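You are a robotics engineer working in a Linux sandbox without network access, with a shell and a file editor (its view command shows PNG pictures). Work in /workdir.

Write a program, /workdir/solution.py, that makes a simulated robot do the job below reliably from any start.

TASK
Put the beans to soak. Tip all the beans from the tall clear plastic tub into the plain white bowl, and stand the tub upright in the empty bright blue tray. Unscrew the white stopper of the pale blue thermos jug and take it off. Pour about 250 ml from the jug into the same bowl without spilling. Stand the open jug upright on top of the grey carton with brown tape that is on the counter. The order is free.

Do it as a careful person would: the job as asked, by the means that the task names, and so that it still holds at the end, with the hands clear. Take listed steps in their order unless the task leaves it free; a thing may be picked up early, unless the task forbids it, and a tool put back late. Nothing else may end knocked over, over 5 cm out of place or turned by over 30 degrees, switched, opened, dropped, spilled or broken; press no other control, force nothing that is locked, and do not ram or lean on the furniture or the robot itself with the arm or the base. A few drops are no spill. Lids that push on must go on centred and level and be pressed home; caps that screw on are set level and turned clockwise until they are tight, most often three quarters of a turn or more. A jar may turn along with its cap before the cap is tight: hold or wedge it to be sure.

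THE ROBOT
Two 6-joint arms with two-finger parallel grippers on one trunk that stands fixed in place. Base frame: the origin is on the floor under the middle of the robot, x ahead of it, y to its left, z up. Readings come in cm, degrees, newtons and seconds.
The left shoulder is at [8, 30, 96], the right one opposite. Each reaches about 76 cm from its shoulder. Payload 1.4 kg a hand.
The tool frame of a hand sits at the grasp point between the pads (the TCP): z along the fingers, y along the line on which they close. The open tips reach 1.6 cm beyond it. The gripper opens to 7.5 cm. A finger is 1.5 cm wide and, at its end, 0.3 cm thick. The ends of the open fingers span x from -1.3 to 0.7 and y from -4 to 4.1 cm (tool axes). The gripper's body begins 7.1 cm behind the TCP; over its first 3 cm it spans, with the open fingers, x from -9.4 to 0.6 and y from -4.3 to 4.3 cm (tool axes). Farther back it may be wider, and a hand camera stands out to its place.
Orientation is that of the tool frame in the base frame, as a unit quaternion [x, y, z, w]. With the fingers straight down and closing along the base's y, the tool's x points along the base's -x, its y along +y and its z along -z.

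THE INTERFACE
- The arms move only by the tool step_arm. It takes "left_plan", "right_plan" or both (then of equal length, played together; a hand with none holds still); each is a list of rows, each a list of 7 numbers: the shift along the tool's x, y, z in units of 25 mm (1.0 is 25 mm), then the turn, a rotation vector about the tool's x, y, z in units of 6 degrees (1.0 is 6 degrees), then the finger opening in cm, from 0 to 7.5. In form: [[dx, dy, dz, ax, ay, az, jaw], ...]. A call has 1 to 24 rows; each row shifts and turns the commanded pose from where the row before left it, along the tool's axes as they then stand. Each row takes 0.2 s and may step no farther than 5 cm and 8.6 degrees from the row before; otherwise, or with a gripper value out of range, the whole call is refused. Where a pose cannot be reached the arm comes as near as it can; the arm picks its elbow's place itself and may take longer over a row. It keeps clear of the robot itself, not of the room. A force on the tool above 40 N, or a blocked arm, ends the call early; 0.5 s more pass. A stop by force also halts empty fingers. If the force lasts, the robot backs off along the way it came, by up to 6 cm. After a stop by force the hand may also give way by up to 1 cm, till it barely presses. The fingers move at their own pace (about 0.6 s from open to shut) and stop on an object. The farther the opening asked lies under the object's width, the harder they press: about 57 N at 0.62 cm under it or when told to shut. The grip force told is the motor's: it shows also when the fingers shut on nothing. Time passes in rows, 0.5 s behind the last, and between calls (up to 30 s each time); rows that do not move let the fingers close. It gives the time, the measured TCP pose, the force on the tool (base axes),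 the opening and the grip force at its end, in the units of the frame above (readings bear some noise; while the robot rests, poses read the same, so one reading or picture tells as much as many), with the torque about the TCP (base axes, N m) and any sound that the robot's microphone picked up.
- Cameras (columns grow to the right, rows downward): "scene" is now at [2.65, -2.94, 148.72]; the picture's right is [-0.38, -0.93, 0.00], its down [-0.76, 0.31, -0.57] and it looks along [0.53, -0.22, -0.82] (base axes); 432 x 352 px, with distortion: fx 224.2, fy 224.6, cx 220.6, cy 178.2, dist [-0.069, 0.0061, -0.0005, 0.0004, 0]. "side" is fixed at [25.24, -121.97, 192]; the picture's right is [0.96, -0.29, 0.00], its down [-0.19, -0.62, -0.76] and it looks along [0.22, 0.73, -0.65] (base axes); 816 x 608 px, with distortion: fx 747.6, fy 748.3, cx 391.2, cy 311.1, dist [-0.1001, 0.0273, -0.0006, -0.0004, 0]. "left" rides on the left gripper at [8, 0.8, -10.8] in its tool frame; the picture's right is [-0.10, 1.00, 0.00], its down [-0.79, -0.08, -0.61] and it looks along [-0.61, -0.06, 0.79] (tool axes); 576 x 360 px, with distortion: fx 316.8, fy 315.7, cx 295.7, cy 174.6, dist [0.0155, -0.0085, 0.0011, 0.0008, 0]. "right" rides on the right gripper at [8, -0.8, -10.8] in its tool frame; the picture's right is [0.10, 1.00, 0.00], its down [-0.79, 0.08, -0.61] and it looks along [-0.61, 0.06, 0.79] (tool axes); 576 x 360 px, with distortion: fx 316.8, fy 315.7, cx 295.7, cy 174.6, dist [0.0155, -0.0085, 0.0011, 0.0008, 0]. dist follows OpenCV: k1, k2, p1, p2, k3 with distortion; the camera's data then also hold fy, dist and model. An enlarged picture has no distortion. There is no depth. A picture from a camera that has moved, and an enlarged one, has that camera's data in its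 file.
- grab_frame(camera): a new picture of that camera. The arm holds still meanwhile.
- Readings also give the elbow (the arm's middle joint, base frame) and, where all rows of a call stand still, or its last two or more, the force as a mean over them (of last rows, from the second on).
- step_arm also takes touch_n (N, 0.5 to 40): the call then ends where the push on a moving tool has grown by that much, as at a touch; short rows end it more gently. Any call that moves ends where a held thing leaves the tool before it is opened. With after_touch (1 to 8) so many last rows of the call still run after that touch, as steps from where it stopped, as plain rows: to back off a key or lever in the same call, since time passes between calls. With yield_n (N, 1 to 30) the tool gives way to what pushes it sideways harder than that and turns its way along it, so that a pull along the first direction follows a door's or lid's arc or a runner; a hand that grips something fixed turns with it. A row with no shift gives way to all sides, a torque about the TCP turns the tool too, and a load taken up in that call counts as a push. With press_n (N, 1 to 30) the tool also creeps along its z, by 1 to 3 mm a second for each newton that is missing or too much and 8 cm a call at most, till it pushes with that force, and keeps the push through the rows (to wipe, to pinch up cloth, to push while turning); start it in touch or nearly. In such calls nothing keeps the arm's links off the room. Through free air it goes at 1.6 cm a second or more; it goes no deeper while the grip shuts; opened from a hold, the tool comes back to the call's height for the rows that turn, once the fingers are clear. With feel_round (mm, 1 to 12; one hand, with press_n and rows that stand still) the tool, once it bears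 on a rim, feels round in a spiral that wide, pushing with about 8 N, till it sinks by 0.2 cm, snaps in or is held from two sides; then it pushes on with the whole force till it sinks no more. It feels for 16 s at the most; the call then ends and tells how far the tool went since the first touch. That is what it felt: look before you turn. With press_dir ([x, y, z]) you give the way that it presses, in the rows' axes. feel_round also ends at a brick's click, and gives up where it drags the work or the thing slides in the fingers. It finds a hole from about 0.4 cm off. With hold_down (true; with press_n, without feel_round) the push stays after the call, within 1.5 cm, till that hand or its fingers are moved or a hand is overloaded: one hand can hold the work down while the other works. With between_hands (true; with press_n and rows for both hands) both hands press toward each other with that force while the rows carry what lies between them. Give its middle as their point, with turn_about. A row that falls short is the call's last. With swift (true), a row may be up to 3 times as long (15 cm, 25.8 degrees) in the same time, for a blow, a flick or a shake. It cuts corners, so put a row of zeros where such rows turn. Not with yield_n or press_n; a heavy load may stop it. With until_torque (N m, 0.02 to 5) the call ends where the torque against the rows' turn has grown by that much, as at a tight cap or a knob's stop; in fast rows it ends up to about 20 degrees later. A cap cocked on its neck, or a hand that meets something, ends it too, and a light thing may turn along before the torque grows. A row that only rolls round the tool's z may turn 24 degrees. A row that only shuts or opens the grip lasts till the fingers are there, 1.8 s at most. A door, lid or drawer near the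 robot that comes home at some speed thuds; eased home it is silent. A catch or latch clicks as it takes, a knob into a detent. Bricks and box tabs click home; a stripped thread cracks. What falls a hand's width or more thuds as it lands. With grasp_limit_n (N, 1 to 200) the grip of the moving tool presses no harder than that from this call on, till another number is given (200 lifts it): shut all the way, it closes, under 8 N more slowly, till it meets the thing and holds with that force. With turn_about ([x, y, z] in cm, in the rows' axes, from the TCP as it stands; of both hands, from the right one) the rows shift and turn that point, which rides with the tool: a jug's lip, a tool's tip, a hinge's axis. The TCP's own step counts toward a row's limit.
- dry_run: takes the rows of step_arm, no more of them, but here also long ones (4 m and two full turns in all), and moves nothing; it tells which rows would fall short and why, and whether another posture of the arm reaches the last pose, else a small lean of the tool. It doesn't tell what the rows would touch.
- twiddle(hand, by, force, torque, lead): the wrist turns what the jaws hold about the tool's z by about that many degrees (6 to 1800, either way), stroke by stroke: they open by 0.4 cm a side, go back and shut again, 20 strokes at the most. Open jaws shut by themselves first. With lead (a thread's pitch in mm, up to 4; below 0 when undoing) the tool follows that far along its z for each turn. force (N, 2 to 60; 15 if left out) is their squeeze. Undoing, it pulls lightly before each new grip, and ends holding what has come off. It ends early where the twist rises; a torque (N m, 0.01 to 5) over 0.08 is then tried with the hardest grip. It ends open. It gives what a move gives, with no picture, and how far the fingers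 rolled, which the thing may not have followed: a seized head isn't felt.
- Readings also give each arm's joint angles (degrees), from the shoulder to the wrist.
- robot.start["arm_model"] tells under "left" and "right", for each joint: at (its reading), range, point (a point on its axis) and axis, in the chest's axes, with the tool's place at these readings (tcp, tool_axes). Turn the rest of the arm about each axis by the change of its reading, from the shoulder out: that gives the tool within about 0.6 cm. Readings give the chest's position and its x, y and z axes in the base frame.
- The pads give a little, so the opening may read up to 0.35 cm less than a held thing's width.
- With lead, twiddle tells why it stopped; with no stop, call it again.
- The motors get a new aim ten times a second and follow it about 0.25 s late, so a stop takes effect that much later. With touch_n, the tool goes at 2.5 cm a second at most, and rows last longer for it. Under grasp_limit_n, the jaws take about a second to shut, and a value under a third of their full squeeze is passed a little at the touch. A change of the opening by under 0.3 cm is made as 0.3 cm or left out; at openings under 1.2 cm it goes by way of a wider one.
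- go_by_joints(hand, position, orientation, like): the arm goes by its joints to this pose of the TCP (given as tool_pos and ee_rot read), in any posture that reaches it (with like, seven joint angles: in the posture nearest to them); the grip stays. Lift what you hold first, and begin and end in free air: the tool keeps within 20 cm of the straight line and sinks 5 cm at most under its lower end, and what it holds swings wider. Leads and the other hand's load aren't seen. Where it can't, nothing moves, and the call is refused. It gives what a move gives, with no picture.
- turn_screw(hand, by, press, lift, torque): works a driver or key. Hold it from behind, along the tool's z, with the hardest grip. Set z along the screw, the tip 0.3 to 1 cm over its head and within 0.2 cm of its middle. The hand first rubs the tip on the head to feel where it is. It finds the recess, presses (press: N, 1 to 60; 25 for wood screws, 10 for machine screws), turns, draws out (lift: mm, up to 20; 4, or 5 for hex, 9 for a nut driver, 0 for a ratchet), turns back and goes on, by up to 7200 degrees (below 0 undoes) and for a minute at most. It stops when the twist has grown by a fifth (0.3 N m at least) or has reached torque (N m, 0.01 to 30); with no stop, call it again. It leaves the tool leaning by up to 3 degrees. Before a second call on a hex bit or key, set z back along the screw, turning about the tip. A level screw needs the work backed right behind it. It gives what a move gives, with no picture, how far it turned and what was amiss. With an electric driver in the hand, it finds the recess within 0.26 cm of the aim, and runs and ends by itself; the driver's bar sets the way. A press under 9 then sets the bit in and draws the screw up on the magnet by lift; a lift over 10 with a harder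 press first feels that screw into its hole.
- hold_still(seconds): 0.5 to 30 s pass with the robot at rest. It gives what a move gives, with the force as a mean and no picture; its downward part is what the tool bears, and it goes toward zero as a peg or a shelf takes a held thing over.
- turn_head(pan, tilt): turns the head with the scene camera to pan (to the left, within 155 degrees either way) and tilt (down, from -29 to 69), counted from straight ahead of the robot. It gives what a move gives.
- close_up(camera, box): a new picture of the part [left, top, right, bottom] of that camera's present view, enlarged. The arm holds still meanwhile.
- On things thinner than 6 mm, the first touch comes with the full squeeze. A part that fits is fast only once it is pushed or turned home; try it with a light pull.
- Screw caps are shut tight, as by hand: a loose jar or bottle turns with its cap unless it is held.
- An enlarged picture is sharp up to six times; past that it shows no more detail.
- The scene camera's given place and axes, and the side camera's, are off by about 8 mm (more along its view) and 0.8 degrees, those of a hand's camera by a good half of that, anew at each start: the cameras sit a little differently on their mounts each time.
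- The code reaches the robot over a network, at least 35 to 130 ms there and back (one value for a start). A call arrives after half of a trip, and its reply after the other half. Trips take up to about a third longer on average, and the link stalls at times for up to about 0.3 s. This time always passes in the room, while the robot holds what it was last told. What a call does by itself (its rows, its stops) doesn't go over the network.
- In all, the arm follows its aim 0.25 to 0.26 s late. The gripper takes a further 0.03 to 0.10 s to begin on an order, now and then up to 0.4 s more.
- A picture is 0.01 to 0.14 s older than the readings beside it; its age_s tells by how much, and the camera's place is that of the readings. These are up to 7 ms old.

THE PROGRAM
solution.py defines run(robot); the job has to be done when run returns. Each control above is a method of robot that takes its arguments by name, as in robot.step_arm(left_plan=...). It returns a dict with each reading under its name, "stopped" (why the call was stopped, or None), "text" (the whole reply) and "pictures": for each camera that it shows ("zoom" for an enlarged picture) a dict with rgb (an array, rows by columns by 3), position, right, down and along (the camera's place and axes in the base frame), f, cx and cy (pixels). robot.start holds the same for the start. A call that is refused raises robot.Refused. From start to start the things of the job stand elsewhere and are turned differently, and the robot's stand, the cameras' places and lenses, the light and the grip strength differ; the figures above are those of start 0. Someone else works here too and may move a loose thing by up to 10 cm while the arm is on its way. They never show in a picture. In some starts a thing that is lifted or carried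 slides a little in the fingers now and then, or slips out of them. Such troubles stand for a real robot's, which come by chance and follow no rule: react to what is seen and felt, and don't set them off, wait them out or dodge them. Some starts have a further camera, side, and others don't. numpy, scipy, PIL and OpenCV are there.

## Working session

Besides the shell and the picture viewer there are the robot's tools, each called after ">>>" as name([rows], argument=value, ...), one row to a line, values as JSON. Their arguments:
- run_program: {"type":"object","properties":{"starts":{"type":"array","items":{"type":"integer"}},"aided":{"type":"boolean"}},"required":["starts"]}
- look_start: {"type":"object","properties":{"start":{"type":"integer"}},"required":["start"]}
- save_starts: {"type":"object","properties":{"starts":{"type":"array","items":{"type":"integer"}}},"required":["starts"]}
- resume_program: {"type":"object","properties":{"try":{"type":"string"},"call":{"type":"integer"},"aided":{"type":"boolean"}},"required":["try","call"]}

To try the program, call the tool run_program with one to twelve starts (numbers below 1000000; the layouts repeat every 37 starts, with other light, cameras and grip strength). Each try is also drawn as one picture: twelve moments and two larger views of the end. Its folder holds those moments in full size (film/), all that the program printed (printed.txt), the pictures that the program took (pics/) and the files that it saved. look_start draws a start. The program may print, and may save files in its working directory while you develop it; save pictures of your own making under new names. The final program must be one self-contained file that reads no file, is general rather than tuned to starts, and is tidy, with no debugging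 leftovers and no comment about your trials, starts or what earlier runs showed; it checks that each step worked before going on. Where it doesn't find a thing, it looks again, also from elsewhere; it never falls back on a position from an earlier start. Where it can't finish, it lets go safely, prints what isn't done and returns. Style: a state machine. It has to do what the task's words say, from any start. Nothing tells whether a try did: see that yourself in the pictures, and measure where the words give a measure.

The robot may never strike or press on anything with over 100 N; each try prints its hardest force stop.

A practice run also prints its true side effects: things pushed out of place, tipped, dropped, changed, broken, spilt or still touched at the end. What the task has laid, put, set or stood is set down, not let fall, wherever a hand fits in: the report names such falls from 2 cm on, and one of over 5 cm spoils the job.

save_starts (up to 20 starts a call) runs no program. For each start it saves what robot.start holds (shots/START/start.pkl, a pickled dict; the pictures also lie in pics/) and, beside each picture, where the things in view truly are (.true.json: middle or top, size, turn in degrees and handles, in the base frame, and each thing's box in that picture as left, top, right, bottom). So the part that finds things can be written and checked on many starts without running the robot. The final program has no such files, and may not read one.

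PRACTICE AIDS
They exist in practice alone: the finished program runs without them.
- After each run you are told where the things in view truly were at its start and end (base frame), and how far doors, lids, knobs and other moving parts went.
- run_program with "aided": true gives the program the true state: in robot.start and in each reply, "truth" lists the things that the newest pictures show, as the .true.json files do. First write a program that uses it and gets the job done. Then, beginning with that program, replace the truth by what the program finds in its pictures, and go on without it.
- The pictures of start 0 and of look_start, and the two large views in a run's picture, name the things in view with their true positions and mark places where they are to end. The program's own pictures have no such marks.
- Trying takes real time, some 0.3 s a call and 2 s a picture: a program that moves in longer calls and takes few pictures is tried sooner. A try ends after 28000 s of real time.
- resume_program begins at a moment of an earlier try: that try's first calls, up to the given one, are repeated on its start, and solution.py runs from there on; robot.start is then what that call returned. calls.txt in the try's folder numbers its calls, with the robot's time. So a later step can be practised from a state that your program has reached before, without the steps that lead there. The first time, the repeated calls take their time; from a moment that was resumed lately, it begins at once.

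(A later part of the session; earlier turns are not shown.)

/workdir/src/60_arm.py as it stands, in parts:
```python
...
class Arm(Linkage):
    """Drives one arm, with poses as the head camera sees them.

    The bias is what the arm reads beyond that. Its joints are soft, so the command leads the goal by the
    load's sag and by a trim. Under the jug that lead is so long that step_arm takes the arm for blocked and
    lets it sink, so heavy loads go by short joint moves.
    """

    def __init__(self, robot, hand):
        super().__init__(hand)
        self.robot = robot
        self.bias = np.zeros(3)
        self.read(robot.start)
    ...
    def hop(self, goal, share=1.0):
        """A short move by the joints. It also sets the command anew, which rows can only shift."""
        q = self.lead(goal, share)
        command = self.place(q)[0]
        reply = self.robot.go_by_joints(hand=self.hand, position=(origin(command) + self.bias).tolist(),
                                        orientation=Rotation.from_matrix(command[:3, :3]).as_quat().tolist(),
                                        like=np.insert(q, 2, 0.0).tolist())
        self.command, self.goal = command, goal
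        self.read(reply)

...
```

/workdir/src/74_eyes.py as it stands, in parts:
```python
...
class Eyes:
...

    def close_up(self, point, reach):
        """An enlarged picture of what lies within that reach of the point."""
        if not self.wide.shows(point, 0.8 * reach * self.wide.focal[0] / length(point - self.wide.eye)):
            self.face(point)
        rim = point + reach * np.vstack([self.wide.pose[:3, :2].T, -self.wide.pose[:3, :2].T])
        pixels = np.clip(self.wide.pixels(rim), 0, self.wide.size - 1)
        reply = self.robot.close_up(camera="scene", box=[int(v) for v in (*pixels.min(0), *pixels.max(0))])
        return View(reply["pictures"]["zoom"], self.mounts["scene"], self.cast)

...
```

View /tmp/endm.png

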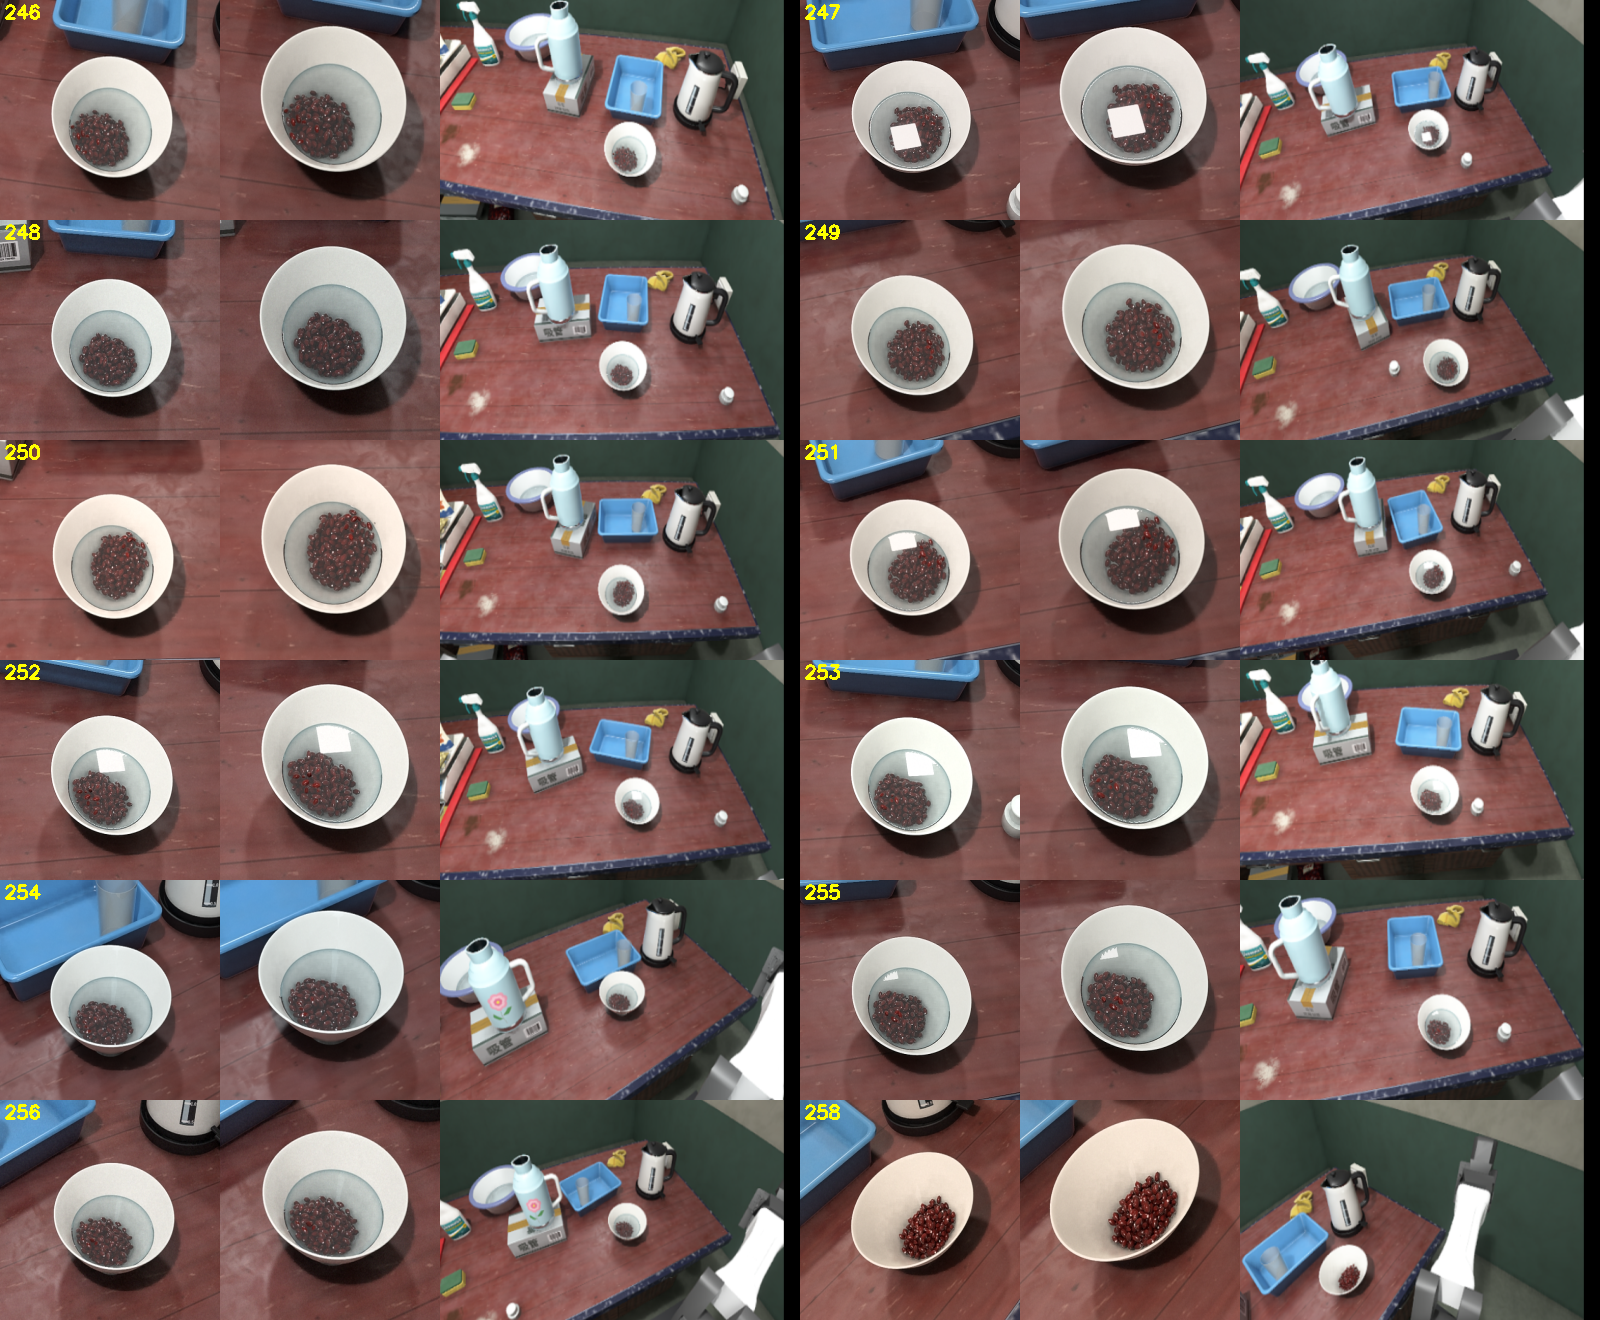

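>>> run_program(starts=[258,295,259,260,261,262,263,265,266,267,272,276])

```text
start 258: the program ran to its end; ended at 475 s after 422 calls; force stops 0; side effects: none; picture: runs/047_start258/film.png
truly, at the start (base frame, cm): bean tub middle [41.7, -50.4, 90.5], turned 85.0 degrees; noodle bowl middle [49.0, -28.2, 89.2], turned 3.0 degrees; blue tray top [79.0, -19.0, 85.3], turned 0.0 degrees; thermos jug middle [41.8, 23.5, 97.1], turned 47.0 degrees; spare straw carton middle [69.6, 14.1, 89.5], turned 160.0 degrees; thermos stopper middle [39.8, 21.3, 109.3], turned 47.0 degrees; bag drawer middle [50.7, 64.0, 70.5], slid to 0.0 (shut 0.0, open 33.0); tool drawer middle [50.6, -43.8, 70.4], slid to 0.0 (shut 0.0, open 33.0); sponge middle [62.0, 63.0, 86.6]; stock drawer middle [50.6, 12.7, 70.4], slid to 0.0 (shut 0.0, open 33.0); kettle switch middle [61.6, -50.2, 88.8], turned to 0.0 degrees (shut 0.0, open 14.0); large preserved egg middle [48.8, 80.4, 92.5], turned -95.0 degrees; small preserved egg middle [53.7, 81.7, 87.2], turned 90.0 degrees
truly, at the end (base frame, cm): bean tub middle [78.2, -12.3, 90.8], turned 132.0 degrees; noodle bowl middle [49.0, -28.2, 89.2], turned 3.0 degrees; blue tray top [79.0, -19.0, 85.3], turned 0.0 degrees; thermos jug middle [68.2, 16.5, 106.0], turned 126.0 degrees; spare straw carton middle [69.6, 14.1, 89.5], turned 160.0 degrees; large preserved egg middle [48.8, 80.4, 92.5], turned -95.0 degrees
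truly, parts that move: bag drawer slides from 0 (shut) to 330 (open) mm: 0 at the start, 0 to 0 on the way, 0 at the end; tool drawer slides from 0 (shut) to 330 (open) mm: 0 at the start, 0 to 0 on the way, 0 at the end; stock drawer slides from 0 (shut) to 330 (open) mm: 0 at the start, 0 to 0 on the way, 0 at the end; kettle switch turns from 0 (shut) to 14 (open) degrees: 0 at the start, 0 to 0 on the way, 0 at the end; kettle lid turns from 0 (shut) to 82 (open) degrees: -0 at the start, -0 to -0 on the way, -0 at the end
The bowl holds 255 ml.

start 295: the program ran to its end; ended at 486 s after 411 calls; force stops 0; side effects: none; picture: runs/047_start295/film.png
truly, at the start (base frame, cm): bean tub middle [41.7, -50.4, 90.5], turned 85.0 degrees; noodle bowl middle [49.0, -28.2, 89.2], turned 3.0 degrees; blue tray top [79.0, -19.0, 85.3], turned 0.0 degrees; thermos jug middle [41.8, 23.5, 97.1], turned 47.0 degrees; spare straw carton middle [69.6, 14.1, 89.5], turned 160.0 degrees; thermos stopper middle [39.8, 21.3, 109.3], turned 47.0 degrees; tool drawer middle [50.6, -43.8, 70.4], slid to 0.0 (shut 0.0, open 33.0); sponge middle [62.0, 63.0, 86.6]; stock drawer middle [50.6, 12.7, 70.4], slid to 0.0 (shut 0.0, open 33.0); kettle switch middle [61.6, -50.2, 88.8], turned to 0.0 degrees (shut 0.0, open 14.0); large preserved egg middle [48.8, 80.4, 92.5], turned -95.0 degrees; small preserved egg middle [53.7, 81.7, 87.2], turned 90.0 degrees
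truly, at the end (base frame, cm): bean tub middle [77.0, -12.2, 90.8], turned 135.0 degrees; noodle bowl middle [49.0, -28.2, 89.2], turned 3.0 degrees; blue tray top [79.0, -19.0, 85.3], turned 0.0 degrees; thermos jug middle [68.6, 17.3, 106.1], turned 124.0 degrees; spare straw carton middle [69.6, 14.1, 89.5], turned 160.0 degrees; large preserved egg middle [48.8, 80.4, 92.5], turned -95.0 degrees
truly, parts that move: tool drawer slides from 0 (shut) to 330 (open) mm: 0 at the start, 0 to 0 on the way, 0 at the end; stock drawer slides from 0 (shut) to 330 (open) mm: 0 at the start, 0 to 0 on the way, 0 at the end; kettle switch turns from 0 (shut) to 14 (open) degrees: 0 at the start, 0 to 0 on the way, 0 at the end; bag drawer slides from 0 (shut) to 330 (open) mm: 0 at the start, 0 to 0 on the way, 0 at the end; kettle lid turns from 0 (shut) to 82 (open) degrees: -0 at the start, -0 to -0 on the way, -0 at the end
The bowl holds 255 ml.

start 259: the program ran to its end; ended at 629 s after 571 calls; force stops 0; side effects: none; picture: runs/047_start259/film.png
truly, at the start (base frame, cm): bean tub middle [38.6, -58.7, 90.5], turned 27.0 degrees; noodle bowl middle [48.4, -33.1, 89.2], turned -16.0 degrees; blue tray top [86.9, -23.8, 85.3], turned 86.0 degrees; thermos jug middle [45.4, 3.0, 97.1], turned 108.0 degrees; spare straw carton middle [67.1, 8.0, 89.5], turned -101.0 degrees; bag drawer middle [50.7, 54.0, 70.5], slid to 0.0 (shut 0.0, open 33.0); sponge middle [62.0, 53.0, 86.6]; tool drawer middle [50.6, -53.8, 70.4], slid to 0.0 (shut 0.0, open 33.0); stock drawer middle [50.6, 2.7, 70.4], slid to 0.0 (shut 0.0, open 33.0); thermos stopper middle [46.3, 0.2, 109.3], turned 108.0 degrees; kettle switch middle [61.6, -60.2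, 88.8], turned to 0.0 degrees (shut 0.0, open 14.0); large preserved egg middle [48.8, 70.4, 92.5], turned -95.0 degrees; small preserved egg middle [53.7, 71.7, 87.2], turned 90.0 degrees
truly, at the end (base frame, cm): bean tub middle [80.4, -22.3, 90.8], turned 82.0 degrees; noodle bowl middle [48.4, -33.1, 89.2], turned -16.0 degrees; blue tray top [86.9, -23.8, 85.3], turned 86.0 degrees; thermos jug middle [65.3, 3.1, 106.1], turned -108.0 degrees; spare straw carton middle [67.1, 8.0, 89.5], turned -101.0 degrees; wiping cloth middle [38.1, 81.6, 86.5], its own corners [[35.0, 78.1, 85.3], [29.4, 86.3, 86.4], [40.9, 93.8, 86.6], [39.4, 74.0, 87.4]], 48% lying open; large preserved egg middle [48.8, 70.4, 92.5], turned -95.0 degrees; large preserved egg middle [49.3, 75.8, 92.5], turned 85.0 degrees; large preserved egg middle [49.7, 81.2, 92.5], turned -96.0 degrees; small preserved egg middle [48.5, 76.8, 87.2], turned 89.0 degrees
truly, parts that move: bag drawer slides from 0 (shut) to 330 (open) mm: 0 at the start, 0 to 0 on the way, 0 at the end; tool drawer slides from 0 (shut) to 330 (open) mm: 0 at the start, 0 to 0 on the way, 0 at the end; stock drawer slides from 0 (shut) to 330 (open) mm: 0 at the start, 0 to 0 on the way, 0 at the end; kettle switch turns from 0 (shut) to 14 (open) degrees: 0 at the start, 0 to 0 on the way, 0 at the end; large egg box lid turns from 0 (shut) to 170 (open) degrees: -0 at the start, -0 to -0 on the way, -0 at the end; kettle lid turns from 0 (shut) to 82 (open) degrees: -0 at the start, -0 to -0 on the way, -0 at the end
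The bowl holds 260 ml.

start 260: the program ran to its end; ended at 480 s after 397 calls; force stops 0; side effects: none; picture: runs/047_start260/film.png
truly, at the start (base frame, cm): bean tub middle [50.7, -47.7, 90.5], turned -157.0 degrees; noodle bowl middle [50.1, -25.0, 89.2], turned -78.0 degrees; blue tray top [87.9, -25.4, 85.3], turned -83.0 degrees; thermos jug middle [43.3, 8.4, 97.1], turned 52.0 degrees; spare straw carton middle [73.7, 8.6, 89.5], turned -97.0 degrees; tool drawer middle [50.6, -53.8, 70.4], slid to 0.0 (shut 0.0, open 33.0); thermos stopper middle [41.5, 6.0, 109.3], turned 52.0 degrees; bag drawer middle [50.7, 54.0, 70.5], slid to 0.0 (shut 0.0, open 33.0); sponge middle [62.0, 53.0, 86.6]; kettle switch middle [61.6, -60.2, 88.8], turned to 0.0 degrees (shut 0.0, open 14.0); stock drawer middle [50.6, 2.7, 70.4], slid to 0.0 (shut 0.0, open 33.0); large preserved egg middle [48.8, 70.4, 92.5], turned -95.0 degrees; small preserved egg middle [53.7, 71.7, 87.2], turned 90.0 degrees; kettle middle [71.5, -61.3, 96.4], turned -110.0 degrees; kettle base middle [72.6, -58.3, 86.1], turned -110.0 degrees
truly, at the end (base frame, cm): bean tub middle [79.9, -31.1, 90.8], turned -108.0 degrees; noodle bowl middle [50.1, -25.0, 89.2], turned -78.0 degrees; blue tray top [87.9, -25.4, 85.3], turned -83.0 degrees; thermos jug middle [70.6, 11.9, 106.1], turned 113.0 degrees; spare straw carton middle [73.7, 8.6, 89.5], turned -97.0 degrees; thermos stopper middle [40.2, -65.2, 87.3], turned 112.0 degrees; wiping cloth middle [38.1, 81.6, 86.5], its own corners [[35.0, 78.1, 85.3], [29.4, 86.3, 86.4], [40.9, 93.8, 86.6], [39.4, 74.0, 87.4]], 48% lying open; large preserved egg middle [48.8, 70.4, 92.5], turned -95.0 degrees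; large preserved egg middle [49.3, 75.8, 92.5], turned 85.0 degrees; small preserved egg middle [48.5, 76.8, 87.2], turned 89.0 degrees; large preserved egg middle [49.7, 81.2, 92.5], turned -96.0 degrees
truly, parts that move: tool drawer slides from 0 (shut) to 330 (open) mm: 0 at the start, 0 to 0 on the way, 0 at the end; bag drawer slides from 0 (shut) to 330 (open) mm: 0 at the start, 0 to 0 on the way, 0 at the end; kettle switch turns from 0 (shut) to 14 (open) degrees: 0 at the start, 0 to 0 on the way, 0 at the end; stock drawer slides from 0 (shut) to 330 (open) mm: 0 at the start, 0 to 0 on the way, 0 at the end; large egg box lid turns from 0 (shut) to 170 (open) degrees: -0 at the start, -0 to -0 on the way, -0 at the end; kettle lid turns from 0 (shut) to 82 (open) degrees: -0 at the start, -0 to -0 on the way, -0 at the end; spray bottle trigger turns from 0 (shut) to 20 (open) degrees: -0 at the start, -0 to -0 on the way, -0 at the end
The bowl holds 241 ml.

start 261: the program ran to its end; ended at 452 s after 385 calls; force stops 0; side effects: none; picture: runs/047_start261/film.png
truly, at the start (base frame, cm): bean tub middle [38.5, -46.5, 90.5], turned 23.0 degrees; noodle bowl middle [42.4, -27.8, 89.2], turned -86.0 degrees; blue tray top [81.1, -26.0, 85.3], turned -91.0 degrees; thermos jug middle [45.9, 3.4, 97.1], turned 20.0 degrees; spare straw carton middle [72.7, 14.5, 89.5], turned 91.0 degrees; thermos stopper middle [43.1, 2.4, 109.3], turned 20.0 degrees; sponge middle [62.0, 53.0, 86.6]; kettle switch middle [61.6, -60.2, 88.8], turned to 0.0 degrees (shut 0.0, open 14.0); tool drawer middle [50.6, -53.8, 70.4], slid to 0.0 (shut 0.0, open 33.0)
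truly, at the end (base frame, cm): bean tub middle [75.2, -30.0, 90.8], turned 33.0 degrees; noodle bowl middle [42.4, -27.8, 89.2], turned -86.0 degrees; blue tray top [81.0, -26.1, 85.3], turned -91.0 degrees; thermos jug middle [68.5, 16.9, 106.1], turned 127.0 degrees; spare straw carton middle [72.7, 14.5, 89.5], turned 91.0 degrees; thermos stopper middle [45.5, -66.4, 87.3], turned 155.0 degrees; wiping cloth middle [38.1, 81.6, 86.5], its own corners [[35.0, 78.1, 85.3], [29.4, 86.3, 86.4], [40.9, 93.8, 86.6], [39.4, 74.0, 87.4]], 48% lying open; large preserved egg middle [48.8, 70.4, 92.5], turned -95.0 degrees; large preserved egg middle [49.3, 75.8, 92.5], turned 85.0 degrees; small preserved egg middle [48.5, 76.8, 87.2], turned 89.0 degrees; large preserved egg middle [49.7, 81.2, 92.5], turned -96.0 degrees
truly, parts that move: kettle switch turns from 0 (shut) to 14 (open) degrees: 0 at the start, 0 to 0 on the way, 0 at the end; tool drawer slides from 0 (shut) to 330 (open) mm: 0 at the start, 0 to 0 on the way, 0 at the end; stock drawer slides from 0 (shut) to 330 (open) mm: 0 at the start, 0 to 0 on the way, 0 at the end; kettle lid turns from 0 (shut) to 82 (open) degrees: -0 at the start, -0 to -0 on the way, -0 at the end; spray bottle trigger turns from 0 (shut) to 20 (open) degrees: -0 at the start, -0 to -0 on the way, -0 at the end
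The bowl holds 246 ml.

start 262: the program ran to its end; ended at 592 s after 510 calls; force stops 0; side effects: none; picture: runs/047_start262/film.png
truly, at the start (base frame, cm): bean tub middle [43.8, -58.6, 90.5], turned 7.0 degrees; noodle bowl middle [44.8, -25.9, 89.2], turned -67.0 degrees; blue tray top [86.0, -20.9, 85.3], turned -94.0 degrees; thermos jug middle [39.4, 4.0, 97.1], turned -70.0 degrees; spare straw carton middle [69.5, 21.1, 89.5], turned 117.0 degrees; thermos stopper middle [38.4, 6.8, 109.3], turned -70.0 degrees; kettle switch middle [61.6, -55.2, 88.8], turned to 0.0 degrees (shut 0.0, open 14.0); tool drawer middle [50.6, -48.8, 70.4], slid to 0.0 (shut 0.0, open 33.0); stock drawer middle [50.6, 7.7, 70.4], slid to 0.0 (shut 0.0, open 33.0)
truly, at the end (base frame, cm): bean tub middle [79.9, -23.4, 90.8], turned 36.0 degrees; noodle bowl middle [44.8, -25.9, 89.2], turned -67.0 degrees; blue tray top [86.0, -20.9, 85.3], turned -94.0 degrees; thermos jug middle [63.9, 22.8, 106.0], turned 140.0 degrees; spare straw carton middle [69.5, 21.1, 89.5], turned 117.0 degrees; thermos stopper middle [39.4, -46.2, 87.3], turned 164.0 degrees; large preserved egg middle [48.8, 75.4, 92.5], turned -95.0 degrees; wiping cloth middle [38.1, 86.6, 86.5], its own corners [[35.0, 83.1, 85.3], [29.4, 91.3, 86.4], [40.9, 98.8, 86.6], [39.4, 79.0, 87.4]], 48% lying open; large preserved egg middle [49.3, 80.8, 92.5], turned 85.0 degrees
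truly, parts that move: kettle switch turns from 0 (shut) to 14 (open) degrees: 0 at the start, 0 to 0 on the way, 0 at the end; tool drawer slides from 0 (shut) to 330 (open) mm: 0 at the start, 0 to 0 on the way, 0 at the end; stock drawer slides from 0 (shut) to 330 (open) mm: 0 at the start, 0 to 0 on the way, 0 at the end; kettle lid turns from 0 (shut) to 82 (open) degrees: -0 at the start, -0 to -0 on the way, -0 at the end; spray bottle trigger turns from 0 (shut) to 20 (open) degrees: -0 at the start, -0 to -0 on the way, -0 at the end
The bowl holds 250 ml.

start 263: the program ran to its end; ended at 451 s after 390 calls; force stops 0; side effects: none; picture: runs/047_start263/film.png
truly, at the start (base frame, cm): bean tub middle [35.2, -48.1, 90.5], turned -16.0 degrees; noodle bowl middle [45.3, -18.4, 89.2], turned -118.0 degrees; blue tray top [79.0, -19.0, 85.3], turned 0.0 degrees; thermos jug middle [42.0, 15.7, 97.1], turned 53.0 degrees; spare straw carton middle [72.4, 13.1, 89.5], turned 110.0 degrees; thermos stopper middle [40.2, 13.3, 109.3], turned 53.0 degrees; stock drawer middle [50.6, 12.7, 70.4], slid to 0.0 (shut 0.0, open 33.0); kettle switch middle [61.6, -50.2, 88.8], turned to 0.0 degrees (shut 0.0, open 14.0); tool drawer middle [50.6, -43.8, 70.4], slid to 0.0 (shut 0.0, open 33.0); sponge middle [62.0, 63.0, 86.6]
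truly, at the end (base frame, cm): bean tub middle [77.4, -26.7, 90.8], turned 67.0 degrees; noodle bowl middle [45.3, -18.4, 89.2], turned -118.0 degrees; blue tray top [79.0, -19.0, 85.3], turned 0.0 degrees; thermos jug middle [71.0, 15.5, 106.1], turned 134.0 degrees; spare straw carton middle [72.4, 13.1, 89.5], turned 109.0 degrees; thermos stopper middle [46.5, -62.2, 87.3], turned 177.0 degrees; large preserved egg middle [48.8, 80.4, 92.5], turned -95.0 degrees
truly, parts that move: stock drawer slides from 0 (shut) to 330 (open) mm: 0 at the start, 0 to 0 on the way, 0 at the end; kettle switch turns from 0 (shut) to 14 (open) degrees: 0 at the start, 0 to 0 on the way, 0 at the end; tool drawer slides from 0 (shut) to 330 (open) mm: 0 at the start, 0 to 0 on the way, 0 at the end; kettle lid turns from 0 (shut) to 82 (open) degrees: -0 at the start, -0 to -0 on the way, -0 at the end
The bowl holds 265 ml.

start 265: the program ran to its end; ended at 559 s after 485 calls; force stops 0; side effects: none; picture: runs/047_start265/film.png
truly, at the start (base frame, cm): bean tub middle [52.4, -32.1, 90.5], turned 113.0 degrees; noodle bowl middle [40.8, -11.2, 89.2], turned 161.0 degrees; blue tray top [79.0, -9.0, 85.3], turned 0.0 degrees; thermos jug middle [48.3, 25.2, 97.1], turned 179.0 degrees; spare straw carton middle [82.1, 18.2, 89.5], turned -178.0 degrees; tool drawer middle [50.6, -33.8, 70.4], slid to 0.0 (shut 0.0, open 33.0); stock drawer middle [50.6, 22.7, 70.4], slid to 0.0 (shut 0.0, open 33.0); thermos stopper middle [51.3, 25.2, 109.3], turned 179.0 degrees; kettle switch middle [61.6, -40.2, 88.8], turned to 0.0 degrees (shut 0.0, open 14.0); sponge middle [62.0, 73.0, 86.6]; kettle middle [71.5, -41.3, 96.4], turned -110.0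 degrees; kettle base middle [72.6, -38.3, 86.1], turned -110.0 degrees
truly, at the end (base frame, cm): bean tub middle [77.7, -16.4, 90.8], turned 147.0 degrees; noodle bowl middle [40.8, -11.2, 89.2], turned 161.0 degrees; blue tray top [78.9, -9.2, 85.3], turned 0.0 degrees; thermos jug middle [75.4, 20.8, 106.1], turned 117.0 degrees; spare straw carton middle [82.1, 18.2, 89.5], turned -178.0 degrees; thermos stopper middle [39.1, -46.2, 87.3], turned -173.0 degrees
truly, parts that move: tool drawer slides from 0 (shut) to 330 (open) mm: 0 at the start, 0 to 0 on the way, 0 at the end; stock drawer slides from 0 (shut) to 330 (open) mm: 0 at the start, 0 to 0 on the way, 0 at the end; kettle switch turns from 0 (shut) to 14 (open) degrees: 0 at the start, 0 to 0 on the way, 0 at the end; kettle lid turns from 0 (shut) to 82 (open) degrees: -0 at the start, -0 to -0 on the way, -0 at the end
The bowl holds 236 ml.

start 266: the program ran to its end; ended at 536 s after 462 calls; force stops 0; side effects: none; picture: runs/047_start266/film.png
truly, at the start (base frame, cm): bean tub middle [44.7, -53.1, 90.5], turned -103.0 degrees; noodle bowl middle [49.5, -20.1, 89.2], turned 57.0 degrees; blue tray top [87.2, -15.1, 85.3], turned 80.0 degrees; thermos jug middle [37.4, 10.2, 97.1], turned 169.0 degrees; spare straw carton middle [79.5, 11.7, 89.5], turned -2.0 degrees; stock drawer middle [50.6, 12.7, 70.4], slid to 0.0 (shut 0.0, open 33.0); thermos stopper middle [40.3, 9.7, 109.3], turned 169.0 degrees; tool drawer middle [50.6, -43.8, 70.4], slid to 0.0 (shut 0.0, open 33.0); kettle switch middle [61.6, -50.2, 88.8], turned to 0.0 degrees (shut 0.0, open 14.0); sponge middle [62.0, 63.0, 86.6]; kettle middle [71.5, -51.3, 96.4], turned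 -110.0 degrees; kettle base middle [72.6, -48.3, 86.1], turned -110.0 degrees
truly, at the end (base frame, cm): bean tub middle [80.6, -19.2, 90.8], turned -30.0 degrees; noodle bowl middle [49.5, -20.1, 89.2], turned 57.0 degrees; blue tray top [87.3, -15.3, 85.3], turned 81.0 degrees; thermos jug middle [74.5, 14.9, 106.0], turned 115.0 degrees; spare straw carton middle [79.5, 11.7, 89.5], turned -2.0 degrees; thermos stopper middle [35.8, -37.4, 87.3], turned 143.0 degrees; wiping cloth middle [38.1, 91.6, 86.5], its own corners [[35.0, 88.1, 85.3], [29.4, 96.3, 86.4], [40.9, 103.8, 86.6], [39.4, 84.0, 87.4]], 48% lying open
truly, parts that move: stock drawer slides from 0 (shut) to 330 (open) mm: 0 at the start, 0 to 0 on the way, 0 at the end; tool drawer slides from 0 (shut) to 330 (open) mm: 0 at the start, 0 to 0 on the way, 0 at the end; kettle switch turns from 0 (shut) to 14 (open) degrees: 0 at the start, 0 to 0 on the way, 0 at the end; kettle lid turns from 0 (shut) to 82 (open) degrees: -0 at the start, -0 to -0 on the way, -0 at the end
The bowl holds 236 ml.

start 267: the program ran to its end; ended at 501 s after 453 calls; force stops 0; side effects: none; picture: runs/047_start267/film.png
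truly, at the start (base frame, cm): bean tub middle [41.6, -70.0, 90.5], turned 145.0 degrees; noodle bowl middle [46.3, -31.1, 89.2], turned 86.0 degrees; blue tray top [79.0, -39.0, 85.3], turned 0.0 degrees; thermos jug middle [40.2, -8.9, 97.1], turned -33.0 degrees; spare straw carton middle [76.9, -11.6, 89.5], turned -8.0 degrees; large preserved egg middle [48.8, 60.4, 92.5], turned -95.0 degrees; sponge middle [62.0, 43.0, 86.6]; thermos stopper middle [37.7, -7.3, 109.3], turned -33.0 degrees; bag drawer middle [50.7, 44.0, 70.5], slid to 0.0 (shut 0.0, open 33.0); large preserved egg middle [49.3, 65.8, 92.5], turned 85.0 degrees; small preserved egg middle [53.7, 61.7, 87.2], turned 90.0 degrees; small preserved egg middle [48.5, 66.8, 87.2], turned 89.0 degrees; large preserved egg middle [55.0, 65.3, 92.5], turned 85.0 degrees
truly, at the end (base frame, cm): bean tub middle [77.3, -42.0, 90.8], turned -102.0 degrees; noodle bowl middle [46.3, -31.1, 89.2], turned 86.0 degrees; blue tray top [79.0, -39.0, 85.3], turned 0.0 degrees; thermos jug middle [69.3, -13.4, 106.1], turned -120.0 degrees; spare straw carton middle [76.9, -11.6, 89.5], turned -8.0 degrees; wiping cloth middle [38.1, 71.6, 86.5], its own corners [[35.0, 68.1, 85.3], [29.4, 76.3, 86.4], [40.9, 83.8, 86.6], [39.4, 64.0, 87.4]], 48% lying open; large preserved egg middle [48.8, 60.4, 92.5], turned -95.0 degrees; large preserved egg middle [49.3, 65.8, 92.5], turned 85.0 degrees; large preserved egg middle [49.7, 71.2, 92.5], turned -96.0 degrees; small preserved egg middle [48.5, 66.8, 87.2], turned 89.0 degrees; large egg box lid middle [52.6, 70.9, 94.8], turned to -0.0 degrees (shut 0.0, open 170.0); small egg box lid middle [51.1, 71.5, 89.3], turned to -0.0 degrees (shut 0.0, open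 170.0); large egg box middle [52.6, 70.9, 91.4], turned -95.0 degrees; large preserved egg middle [55.0, 65.3, 92.5], turned 85.0 degrees; delivery note middle [50.8, 65.7, 85.0], its own corners [[44.6, 72.7, 85.0], [44.6, 58.7, 85.0], [57.1, 58.7, 85.1], [57.1, 72.7, 85.0]], 100% lying open
truly, parts that move: bag drawer slides from 0 (shut) to 330 (open) mm: 0 at the start, 0 to 0 on the way, 0 at the end; large egg box lid turns from 0 (shut) to 170 (open) degrees: -0 at the start, -0 to -0 on the way, -0 at the end; small egg box lid turns from 0 (shut) to 170 (open) degrees: -0 at the start, -0 to -0 on the way, -0 at the end; stock drawer slides from 0 (shut) to 330 (open) mm: 0 at the start, 0 to 0 on the way, 0 at the end; kettle lid turns from 0 (shut) to 82 (open) degrees: -0 at the start, -0 to -0 on the way, -0 at the end; kettle switch turns from 0 (shut) to 14 (open) degrees: 0 at the start, 0 to 0 on the way, 0 at the end
The bowl holds 236 ml.

start 272: the program ran to its end; ended at 546 s after 474 calls; force stops 0; side effects: none; picture: runs/047_start272/film.png
truly, at the start (base frame, cm): bean tub middle [32.1, -44.9, 90.5], turned 123.0 degrees; noodle bowl middle [50.1, -24.4, 89.2], turned -147.0 degrees; blue tray top [79.0, -29.0, 85.3], turned 0.0 degrees; thermos jug middle [53.7, 5.5, 97.1], turned 139.0 degrees; spare straw carton middle [75.7, 6.2, 89.5], turned 91.0 degrees; tool drawer middle [50.6, -53.8, 70.4], slid to 0.0 (shut 0.0, open 33.0); bag drawer middle [50.7, 54.0, 70.5], slid to 0.0 (shut 0.0, open 33.0); sponge middle [62.0, 53.0, 86.6]; kettle switch middle [61.6, -60.2, 88.8], turned to 0.0 degrees (shut 0.0, open 14.0); stock drawer middle [50.6, 2.7, 70.4], slid to 0.0 (shut 0.0, open 33.0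); thermos stopper middle [56.0, 3.6, 109.3], turned 139.0 degrees; large preserved egg middle [48.8, 70.4, 92.5], turned -95.0 degrees; small preserved egg middle [53.7, 71.7, 87.2], turned 90.0 degrees; kettle middle [71.5, -61.3, 96.4], turned -110.0 degrees
truly, at the end (base frame, cm): bean tub middle [77.0, -36.7, 90.8], turned -144.0 degrees; noodle bowl middle [50.1, -24.4, 89.2], turned -147.0 degrees; blue tray top [79.0, -29.0, 85.3], turned 0.0 degrees; thermos jug middle [73.6, 11.0, 106.1], turned 107.0 degrees; spare straw carton middle [75.7, 6.2, 89.5], turned 91.0 degrees; thermos stopper middle [42.8, -66.9, 87.3], turned -165.0 degrees; wiping cloth middle [38.1, 81.6, 86.5], its own corners [[35.0, 78.1, 85.3], [29.4, 86.3, 86.4], [40.9, 93.8, 86.6], [39.4, 74.0, 87.4]], 48% lying open; large preserved egg middle [48.8, 70.4, 92.5], turned -95.0 degrees; large preserved egg middle [49.3, 75.8, 92.5], turned 85.0 degrees; small preserved egg middle [48.5, 76.8, 87.2], turned 89.0 degrees; large preserved egg middle [49.7, 81.2, 92.5], turned -96.0 degrees
truly, parts that move: tool drawer slides from 0 (shut) to 330 (open) mm: 0 at the start, 0 to 0 on the way, 0 at the end; bag drawer slides from 0 (shut) to 330 (open) mm: 0 at the start, 0 to 0 on the way, 0 at the end; kettle switch turns from 0 (shut) to 14 (open) degrees: 0 at the start, 0 to 0 on the way, 0 at the end; stock drawer slides from 0 (shut) to 330 (open) mm: 0 at the start, 0 to 0 on the way, 0 at the end; large egg box lid turns from 0 (shut) to 170 (open) degrees: -0 at the start, -0 to -0 on the way, -0 at the end; kettle lid turns from 0 (shut) to 82 (open) degrees: -0 at the start, -0 to -0 on the way, -0 at the end; spray bottle trigger turns from 0 (shut) to 20 (open)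 degrees: -0 at the start, -0 to -0 on the way, -0 at the end
The bowl holds 255 ml.

start 276: the program ran to its end; ended at 662 s after 587 calls; force stops 0; side effects: thermos tipped; spilled 334 ml or g; thermos was dropped, not set down; something was spilt; picture: runs/047_start276/film.png
truly, at the start (base frame, cm): bean tub middle [45.0, -43.6, 90.5], turned 33.0 degrees; noodle bowl middle [51.3, -24.3, 89.2], turned 90.0 degrees; blue tray top [78.8, -17.4, 85.3], turned 95.0 degrees; thermos jug middle [53.3, 8.9, 97.1], turned -91.0 degrees; spare straw carton middle [78.6, 10.6, 89.5], turned -172.0 degrees; stock drawer middle [50.6, 12.7, 70.4], slid to 0.0 (shut 0.0, open 33.0); thermos stopper middle [53.4, 11.9, 109.3], turned -91.0 degrees; tool drawer middle [50.6, -43.8, 70.4], slid to 0.0 (shut 0.0, open 33.0); kettle switch middle [61.6, -50.2, 88.8], turned to 0.0 degrees (shut 0.0, open 14.0); sponge middle [62.0, 63.0, 86.6]; kettle middle [71.5, -51.3, 96.4], turned -110.0 degrees; kettle base middle [72.6, -48.3, 86.1], turned -110.0 degrees
truly, at the end (base frame, cm): bean tub middle [74.2, -11.9, 90.8], turned 57.0 degrees; noodle bowl middle [51.3, -24.3, 89.2], turned 90.0 degrees; blue tray top [78.8, -17.4, 85.3], turned 95.0 degrees; thermos jug middle [7.1, 112.4, 5.0], turned 126.0 degrees; spare straw carton middle [80.9, 11.7, 89.5], turned -174.0 degrees; large preserved egg middle [48.8, 80.4, 92.5], turned -95.0 degrees; wiping cloth middle [38.1, 91.6, 86.5], its own corners [[35.0, 88.1, 85.3], [29.4, 96.3, 86.4], [40.9, 103.8, 86.6], [39.4, 84.0, 87.4]], 48% lying open
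truly, parts that move: stock drawer slides from 0 (shut) to 330 (open) mm: 0 at the start, 0 to 0 on the way, 0 at the end; tool drawer slides from 0 (shut) to 330 (open) mm: 0 at the start, 0 to 0 on the way, 0 at the end; kettle switch turns from 0 (shut) to 14 (open) degrees: 0 at the start, 0 to 0 on the way, 0 at the end; spray bottle trigger turns from 0 (shut) to 20 (open) degrees: -0 at the start, -0 to -0 on the way, -0 at the end; bag drawer slides from 0 (shut) to 330 (open) mm: 0 at the start, 0 to 0 on the way, 0 at the end; tare key slides from 0 (shut) to 2 (open) mm: -0 at the start, -0 to -0 on the way, -0 at the end; power key slides from 0 (shut) to 2 (open) mm: -0 at the start, -0 to -0 on the way, -0 at the end; clear key slides from 0 (shut) to 2 (open) mm: -0 at the start, -0 to -0 on the way, -0 at the end
pour_water: the jug slips in the fingers
pour_water: the left hand has no good grip
let_go: the left arm was stopped in row 6 (left hand): the held thing left the tool; the commanded pose is now the measured one
review: the jug is not to be seen
review: the jug is not to be seen
review: the jug is not to be seen
review: the jug is not to be seen
review: the jug is not to be seen
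Not done: the bowl does not hold the water
Not done: the jug does not stand on the carton
```

```bash
cd /workdir; ls runs/047_start276/pics | grep png | awk -F_ '$1>=350 && $1<=470' | tr '\n' ' ' | sed 's/.png//g'; echo; awk '$1>=362 && $1<=440' runs/047_start276/calls.txt | sed 's/ s / /;s/go_by_joints/gbj/;s/step_arm/step/;s/close_up/cu/' | tr '\n' ';'; echo; sed -n '1,400p' src/60_arm.py
```

```text
363_right 366_right 369_right 394_zoom 395_zoom 396_zoom 397_scene 398_zoom 399_zoom 400_zoom 408_zoom 409_zoom 414_zoom 415_zoom 418_zoom 438_zoom 458_zoom 465_zoom 467_scene 468_zoom 
362 384.8 grab_frame;363 385.0 cu;364 385.4 cu;365 385.8 cu;366 386.9 gbj;367 387.7 gbj;368 388.5 gbj;369 389.3 gbj;370 390.0 gbj;371 390.8 gbj;372 391.5 gbj;373 391.6 cu;374 392.2 cu;375 393.5 gbj;376 394.3 gbj;377 395.3 hold_still;378 396.4 hold_still;379 396.4 cu;380 397.1 cu;381 400.4 hold_still;382 401.4 hold_still;383 401.4 cu;384 403.4 gbj;385 404.2 gbj;386 405.0 gbj;387 405.9 gbj;388 406.6 gbj;389 407.4 gbj;390 408.2 gbj;391 409.0 gbj;392 409.8 gbj;393 410.6 gbj;394 411.4 gbj;395 412.2 gbj;396 413.0 gbj;397 413.9 gbj;398 414.7 gbj;399 415.5 gbj;400 416.2 gbj;401 417.0 gbj;402 417.0 cu;403 418.7 gbj;404 419.6 gbj;405 420.5 gbj;406 421.3 gbj;407 422.0 gbj;408 422.8 gbj;409 423.6 gbj;410 424.3 gbj;411 425.1 gbj;412 425.9 gbj;413 426.6 gbj;414 427.4 gbj;415 428.2 gbj;416 429.0 gbj;417 429.7 gbj;418 430.5 gbj;419 431.3 gbj;420 432.4 step;421 432.6 cu;422 434.8 step;423 436.6 step;424 438.3 step;425 440.1 step;426 441.9 step;427 443.6 step;428 443.7 cu;429 445.9 turn_head;430 446.0 grab_frame;431 446.0 cu;432 450.2 step;433 452.2 step;434 454.7 step;435 456.6 step;436 458.6 step;437 461.0 step;438 461.1 cu;439 461.6 cu;440 466.1 step;
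# ---------------------------------------------------------------- driving an arm

class Arm(Linkage):
    """Drives one arm, with poses as the head camera sees them.

    The bias is what the arm reads beyond that. Its joints are soft, so the command leads the goal by the
    load's sag and by a trim. Under the jug that lead is so long that step_arm takes the arm for blocked and
    lets it sink, so heavy loads go by short joint moves.
    """

    def __init__(self, robot, hand):
        super().__init__(hand)
        self.robot = robot
        self.bias = np.zeros(3)
        self.read(robot.start)
        self.command = self.goal = self.pose
        self.trim = np.zeros(6)
        self.jaw = WIDE_JAW
        self.hold = None                # the part that the fingers are round
        self.load = NO_LOAD
        self.source = None              # the pose that the load was taken from
        self.home = aim((15.0, 62.0 * self.side, 112.0), 72.0 * self.side, 30.0)

    def read(self, reply):
        self.pose = shift(reply[f"{self.hand}_tool_pos"] - self.bias)
        self.pose[:3, :3] = Rotation.from_quat(reply[f"{self.hand}_ee_rot"]).as_matrix()
        self.opening, self.squeeze = reply[f"{self.hand}_opening"], reply[f"{self.hand}_finger_force"]
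        if reply.get("stopped"):
            self.command = self.goal = self.pose
            raise Setback(f"the {self.hand} arm was {reply['stopped']}")

    def feel(self):
        self.read(self.robot.hold_still(seconds=0.5))

    @property
    def laden(self):
        """Whether the load is still between the fingers."""
        return bool(self.load.name) and self.opening > self.hold.openings[0]

    @property
    def askew(self):
        """Whether the jug has swung too far in the grip on its handle to be of use."""
        swung = length(rotvec(handle_grasp(self, np.eye(4)) @ self.load.pose))
        return self.laden and self.hold is BY_HANDLE and swung > 25.0

    @property
    def held(self):
        """The pose of what the hand holds."""
        return self.pose @ self.load.pose

    @property
    def parked(self):
        return length(origin(self.goal) - origin(self.home)) < 1.0

    def correct(self, offset):
        """Take note that the hand is truly that far from where it was thought to be."""
        self.bias, self.root = self.bias - offset, self.root + offset
        self.pose, self.goal, self.command = shift(offset) @ np.stack([self.pose, self.goal, self.command])

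    def lead(self, goals, share):
        """The joint angles to command for the goals, bearing that share of the load's weight."""
        q = self.solve(goals)
        return np.clip(q + self.load.weight * share * self.sag(q, self.load) + self.trim, JOINT_LOW, JOINT_HIGH)

    def hop(self, goal, share=1.0):
        """A short move by the joints. It also sets the command anew, which rows can only shift."""
        q = self.lead(goal, share)
        command = self.place(q)[0]
        reply = self.robot.go_by_joints(hand=self.hand, position=(origin(command) + self.bias).tolist(),
                                        orientation=Rotation.from_matrix(command[:3, :3]).as_quat().tolist(),
                                        like=np.insert(q, 2, 0.0).tolist())
        self.command, self.goal = command, goal
        self.read(reply)

    def play(self, commands, **options):
        """One call of step_arm, with a row for each of the commanded poses."""
        steps = inverse(np.stack([self.command, *commands[:-1]])) @ np.stack(commands)
        rows = np.column_stack([origin(steps) / 2.5, rotvec(steps) / 6.0, np.full(len(steps), self.jaw)])
        self.command = commands[-1]
        self.read(self.robot.step_arm(**{f"{self.hand}_plan": rows.round(6).tolist()}, **options))

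    def follow(self, goals):
        """Go through the goals, one a row or one a hop."""
        if self.load.weight > HEAVY:
            for goal in goals:
                opening = self.opening
                self.hop(goal)
                if abs(self.opening - opening) > 0.5:
                    raise Setback(f"the {self.load.name} slips in the fingers")
            return
        commands = [self.command]
        for target in self.place(self.lead(np.asarray(goals), 1.0))[0]:
            commands.extend(blend(commands[-1], target, fractions(steps_between(commands[-1], target, 4.8, 8.4))))
        self.goal = goals[-1]
        for first in range(1, len(commands), 24):
            self.play(commands[first:first + 24])
            if steps_between(self.pose, self.command, 8.0, 18.0) > 1:
                self.relax()
                raise Setback(f"the {self.hand} arm does not follow its command")

    def glide(self, goal, cm=1.5, deg=4.0):
        self.follow(blend(self.goal, goal, fractions(steps_between(self.goal, goal, cm, deg))))

    def unfold(self):
        """Leave the start for home by a way that rises before it turns, as the things are not known yet."""
        at = origin(self.pose)
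        top = aim((at[0], at[1], 119.0), bearing(at - self.root), 35.0)
        raised = shift(max(COUNTER + 8.5 - at[2], 0.1) * Z) @ self.pose
        self.follow(np.concatenate([blend(self.pose, raised, fractions(3)), blend(raised, top, fractions(12)),
                                    self.sweep(top, shift(7.0 * Z) @ self.home, 14), [self.home]]))

    def travel(self, goal, solids, risk=np.inf):
        path = self.route(self.goal, goal, solids + FURNITURE, self.jaw, self.load, risk)
        self.follow(path if 0.0 < self.load.weight <= HEAVY else path[::-2][::-1])

    def settle(self, within=0.3, tries=3):
        """Trim the command until the tool rests at its goal."""
        for attempt in range(tries):
            miss = inverse(self.pose) @ self.goal
            if length(origin(miss)) < within and length(rotvec(miss)) < 5.0 * within:
                return
            if length(origin(miss)) < 3.0 or attempt:
                self.trim = np.clip(self.trim + 0.8 * (self.solve(self.goal) - self.solve(self.pose)), -2.5, 2.5)
            self.hop(self.goal)

    def relax(self, times=1):
        """Stop pushing against what the hand holds or touches."""
        self.trim = np.zeros(6)
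        for _ in range(times):
            self.hop(self.pose)

    def set_jaw(self, jaw, squeeze=None):
        self.jaw = jaw
        self.play([self.command] * 3, grasp_limit_n=squeeze or self.hold.squeeze)

    def release(self):
        """Open the fingers. An order to widen them very little may be left out; a hard squeeze makes it longer."""
        for _ in range(4):
            self.set_jaw(self.hold.jaw)
            if self.squeeze < 5.0:
                return
            self.set_jaw(0.0, FULL_SQUEEZE)
        raise Setback(f"the {self.hand} hand does not let go")

    def check_grip(self):
        if self.askew or not self.hold.openings[0] < self.opening < self.hold.openings[1]:
            raise Setback(f"the {self.hand} hand has no good grip")

    def lift(self, load, rise):
        """Take up a load and raise it."""
        self.load, self.source = load, self.pose @ load.pose
        for pose, share in zip(blend(self.goal, shift(rise * Z) @ self.goal, fractions(5)), fractions(5)):
            self.hop(pose, share)

    def weigh(self):
        """Find a heavy load's weight from how far the arm stays under its goal."""
        load = self.load
        give = np.radians(self.sag(self.solve(self.goal), load)) ** 2 @ STIFFNESS * 100.0
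        for _ in range(5):
            wanted, reached = placed(np.stack([self.goal, self.pose]) @ load.pose, load.centre)[:, 2]
            if abs(wanted - reached) < 0.6:
                break
            load.weight = float(np.clip(load.weight + 0.8 * (wanted - reached) / give, 5.0, 15.0))
            self.hop(self.goal)

    def land(self, goal):
        """Lower the load on to what is under the goal, and take the hand's push and pull off it."""
        self.glide(shift(1.5 * Z) @ goal, 2.0)
        self.settle(0.5, 2)
        if self.load.weight > HEAVY:
            for share in 1.0 - fractions(10):
                self.hop(shift(1.5 * share * Z) @ goal, share)
        else:
            for depth in (0.5, 1.3, 2.1, 2.9, 3.7):
                self.glide(shift(-depth * Z) @ goal, 0.4)
                if origin(self.pose)[2] - origin(self.goal)[2] > 1.2:
                    break
        self.load = replace(self.load, weight=0.0)
        self.relax(2)
```

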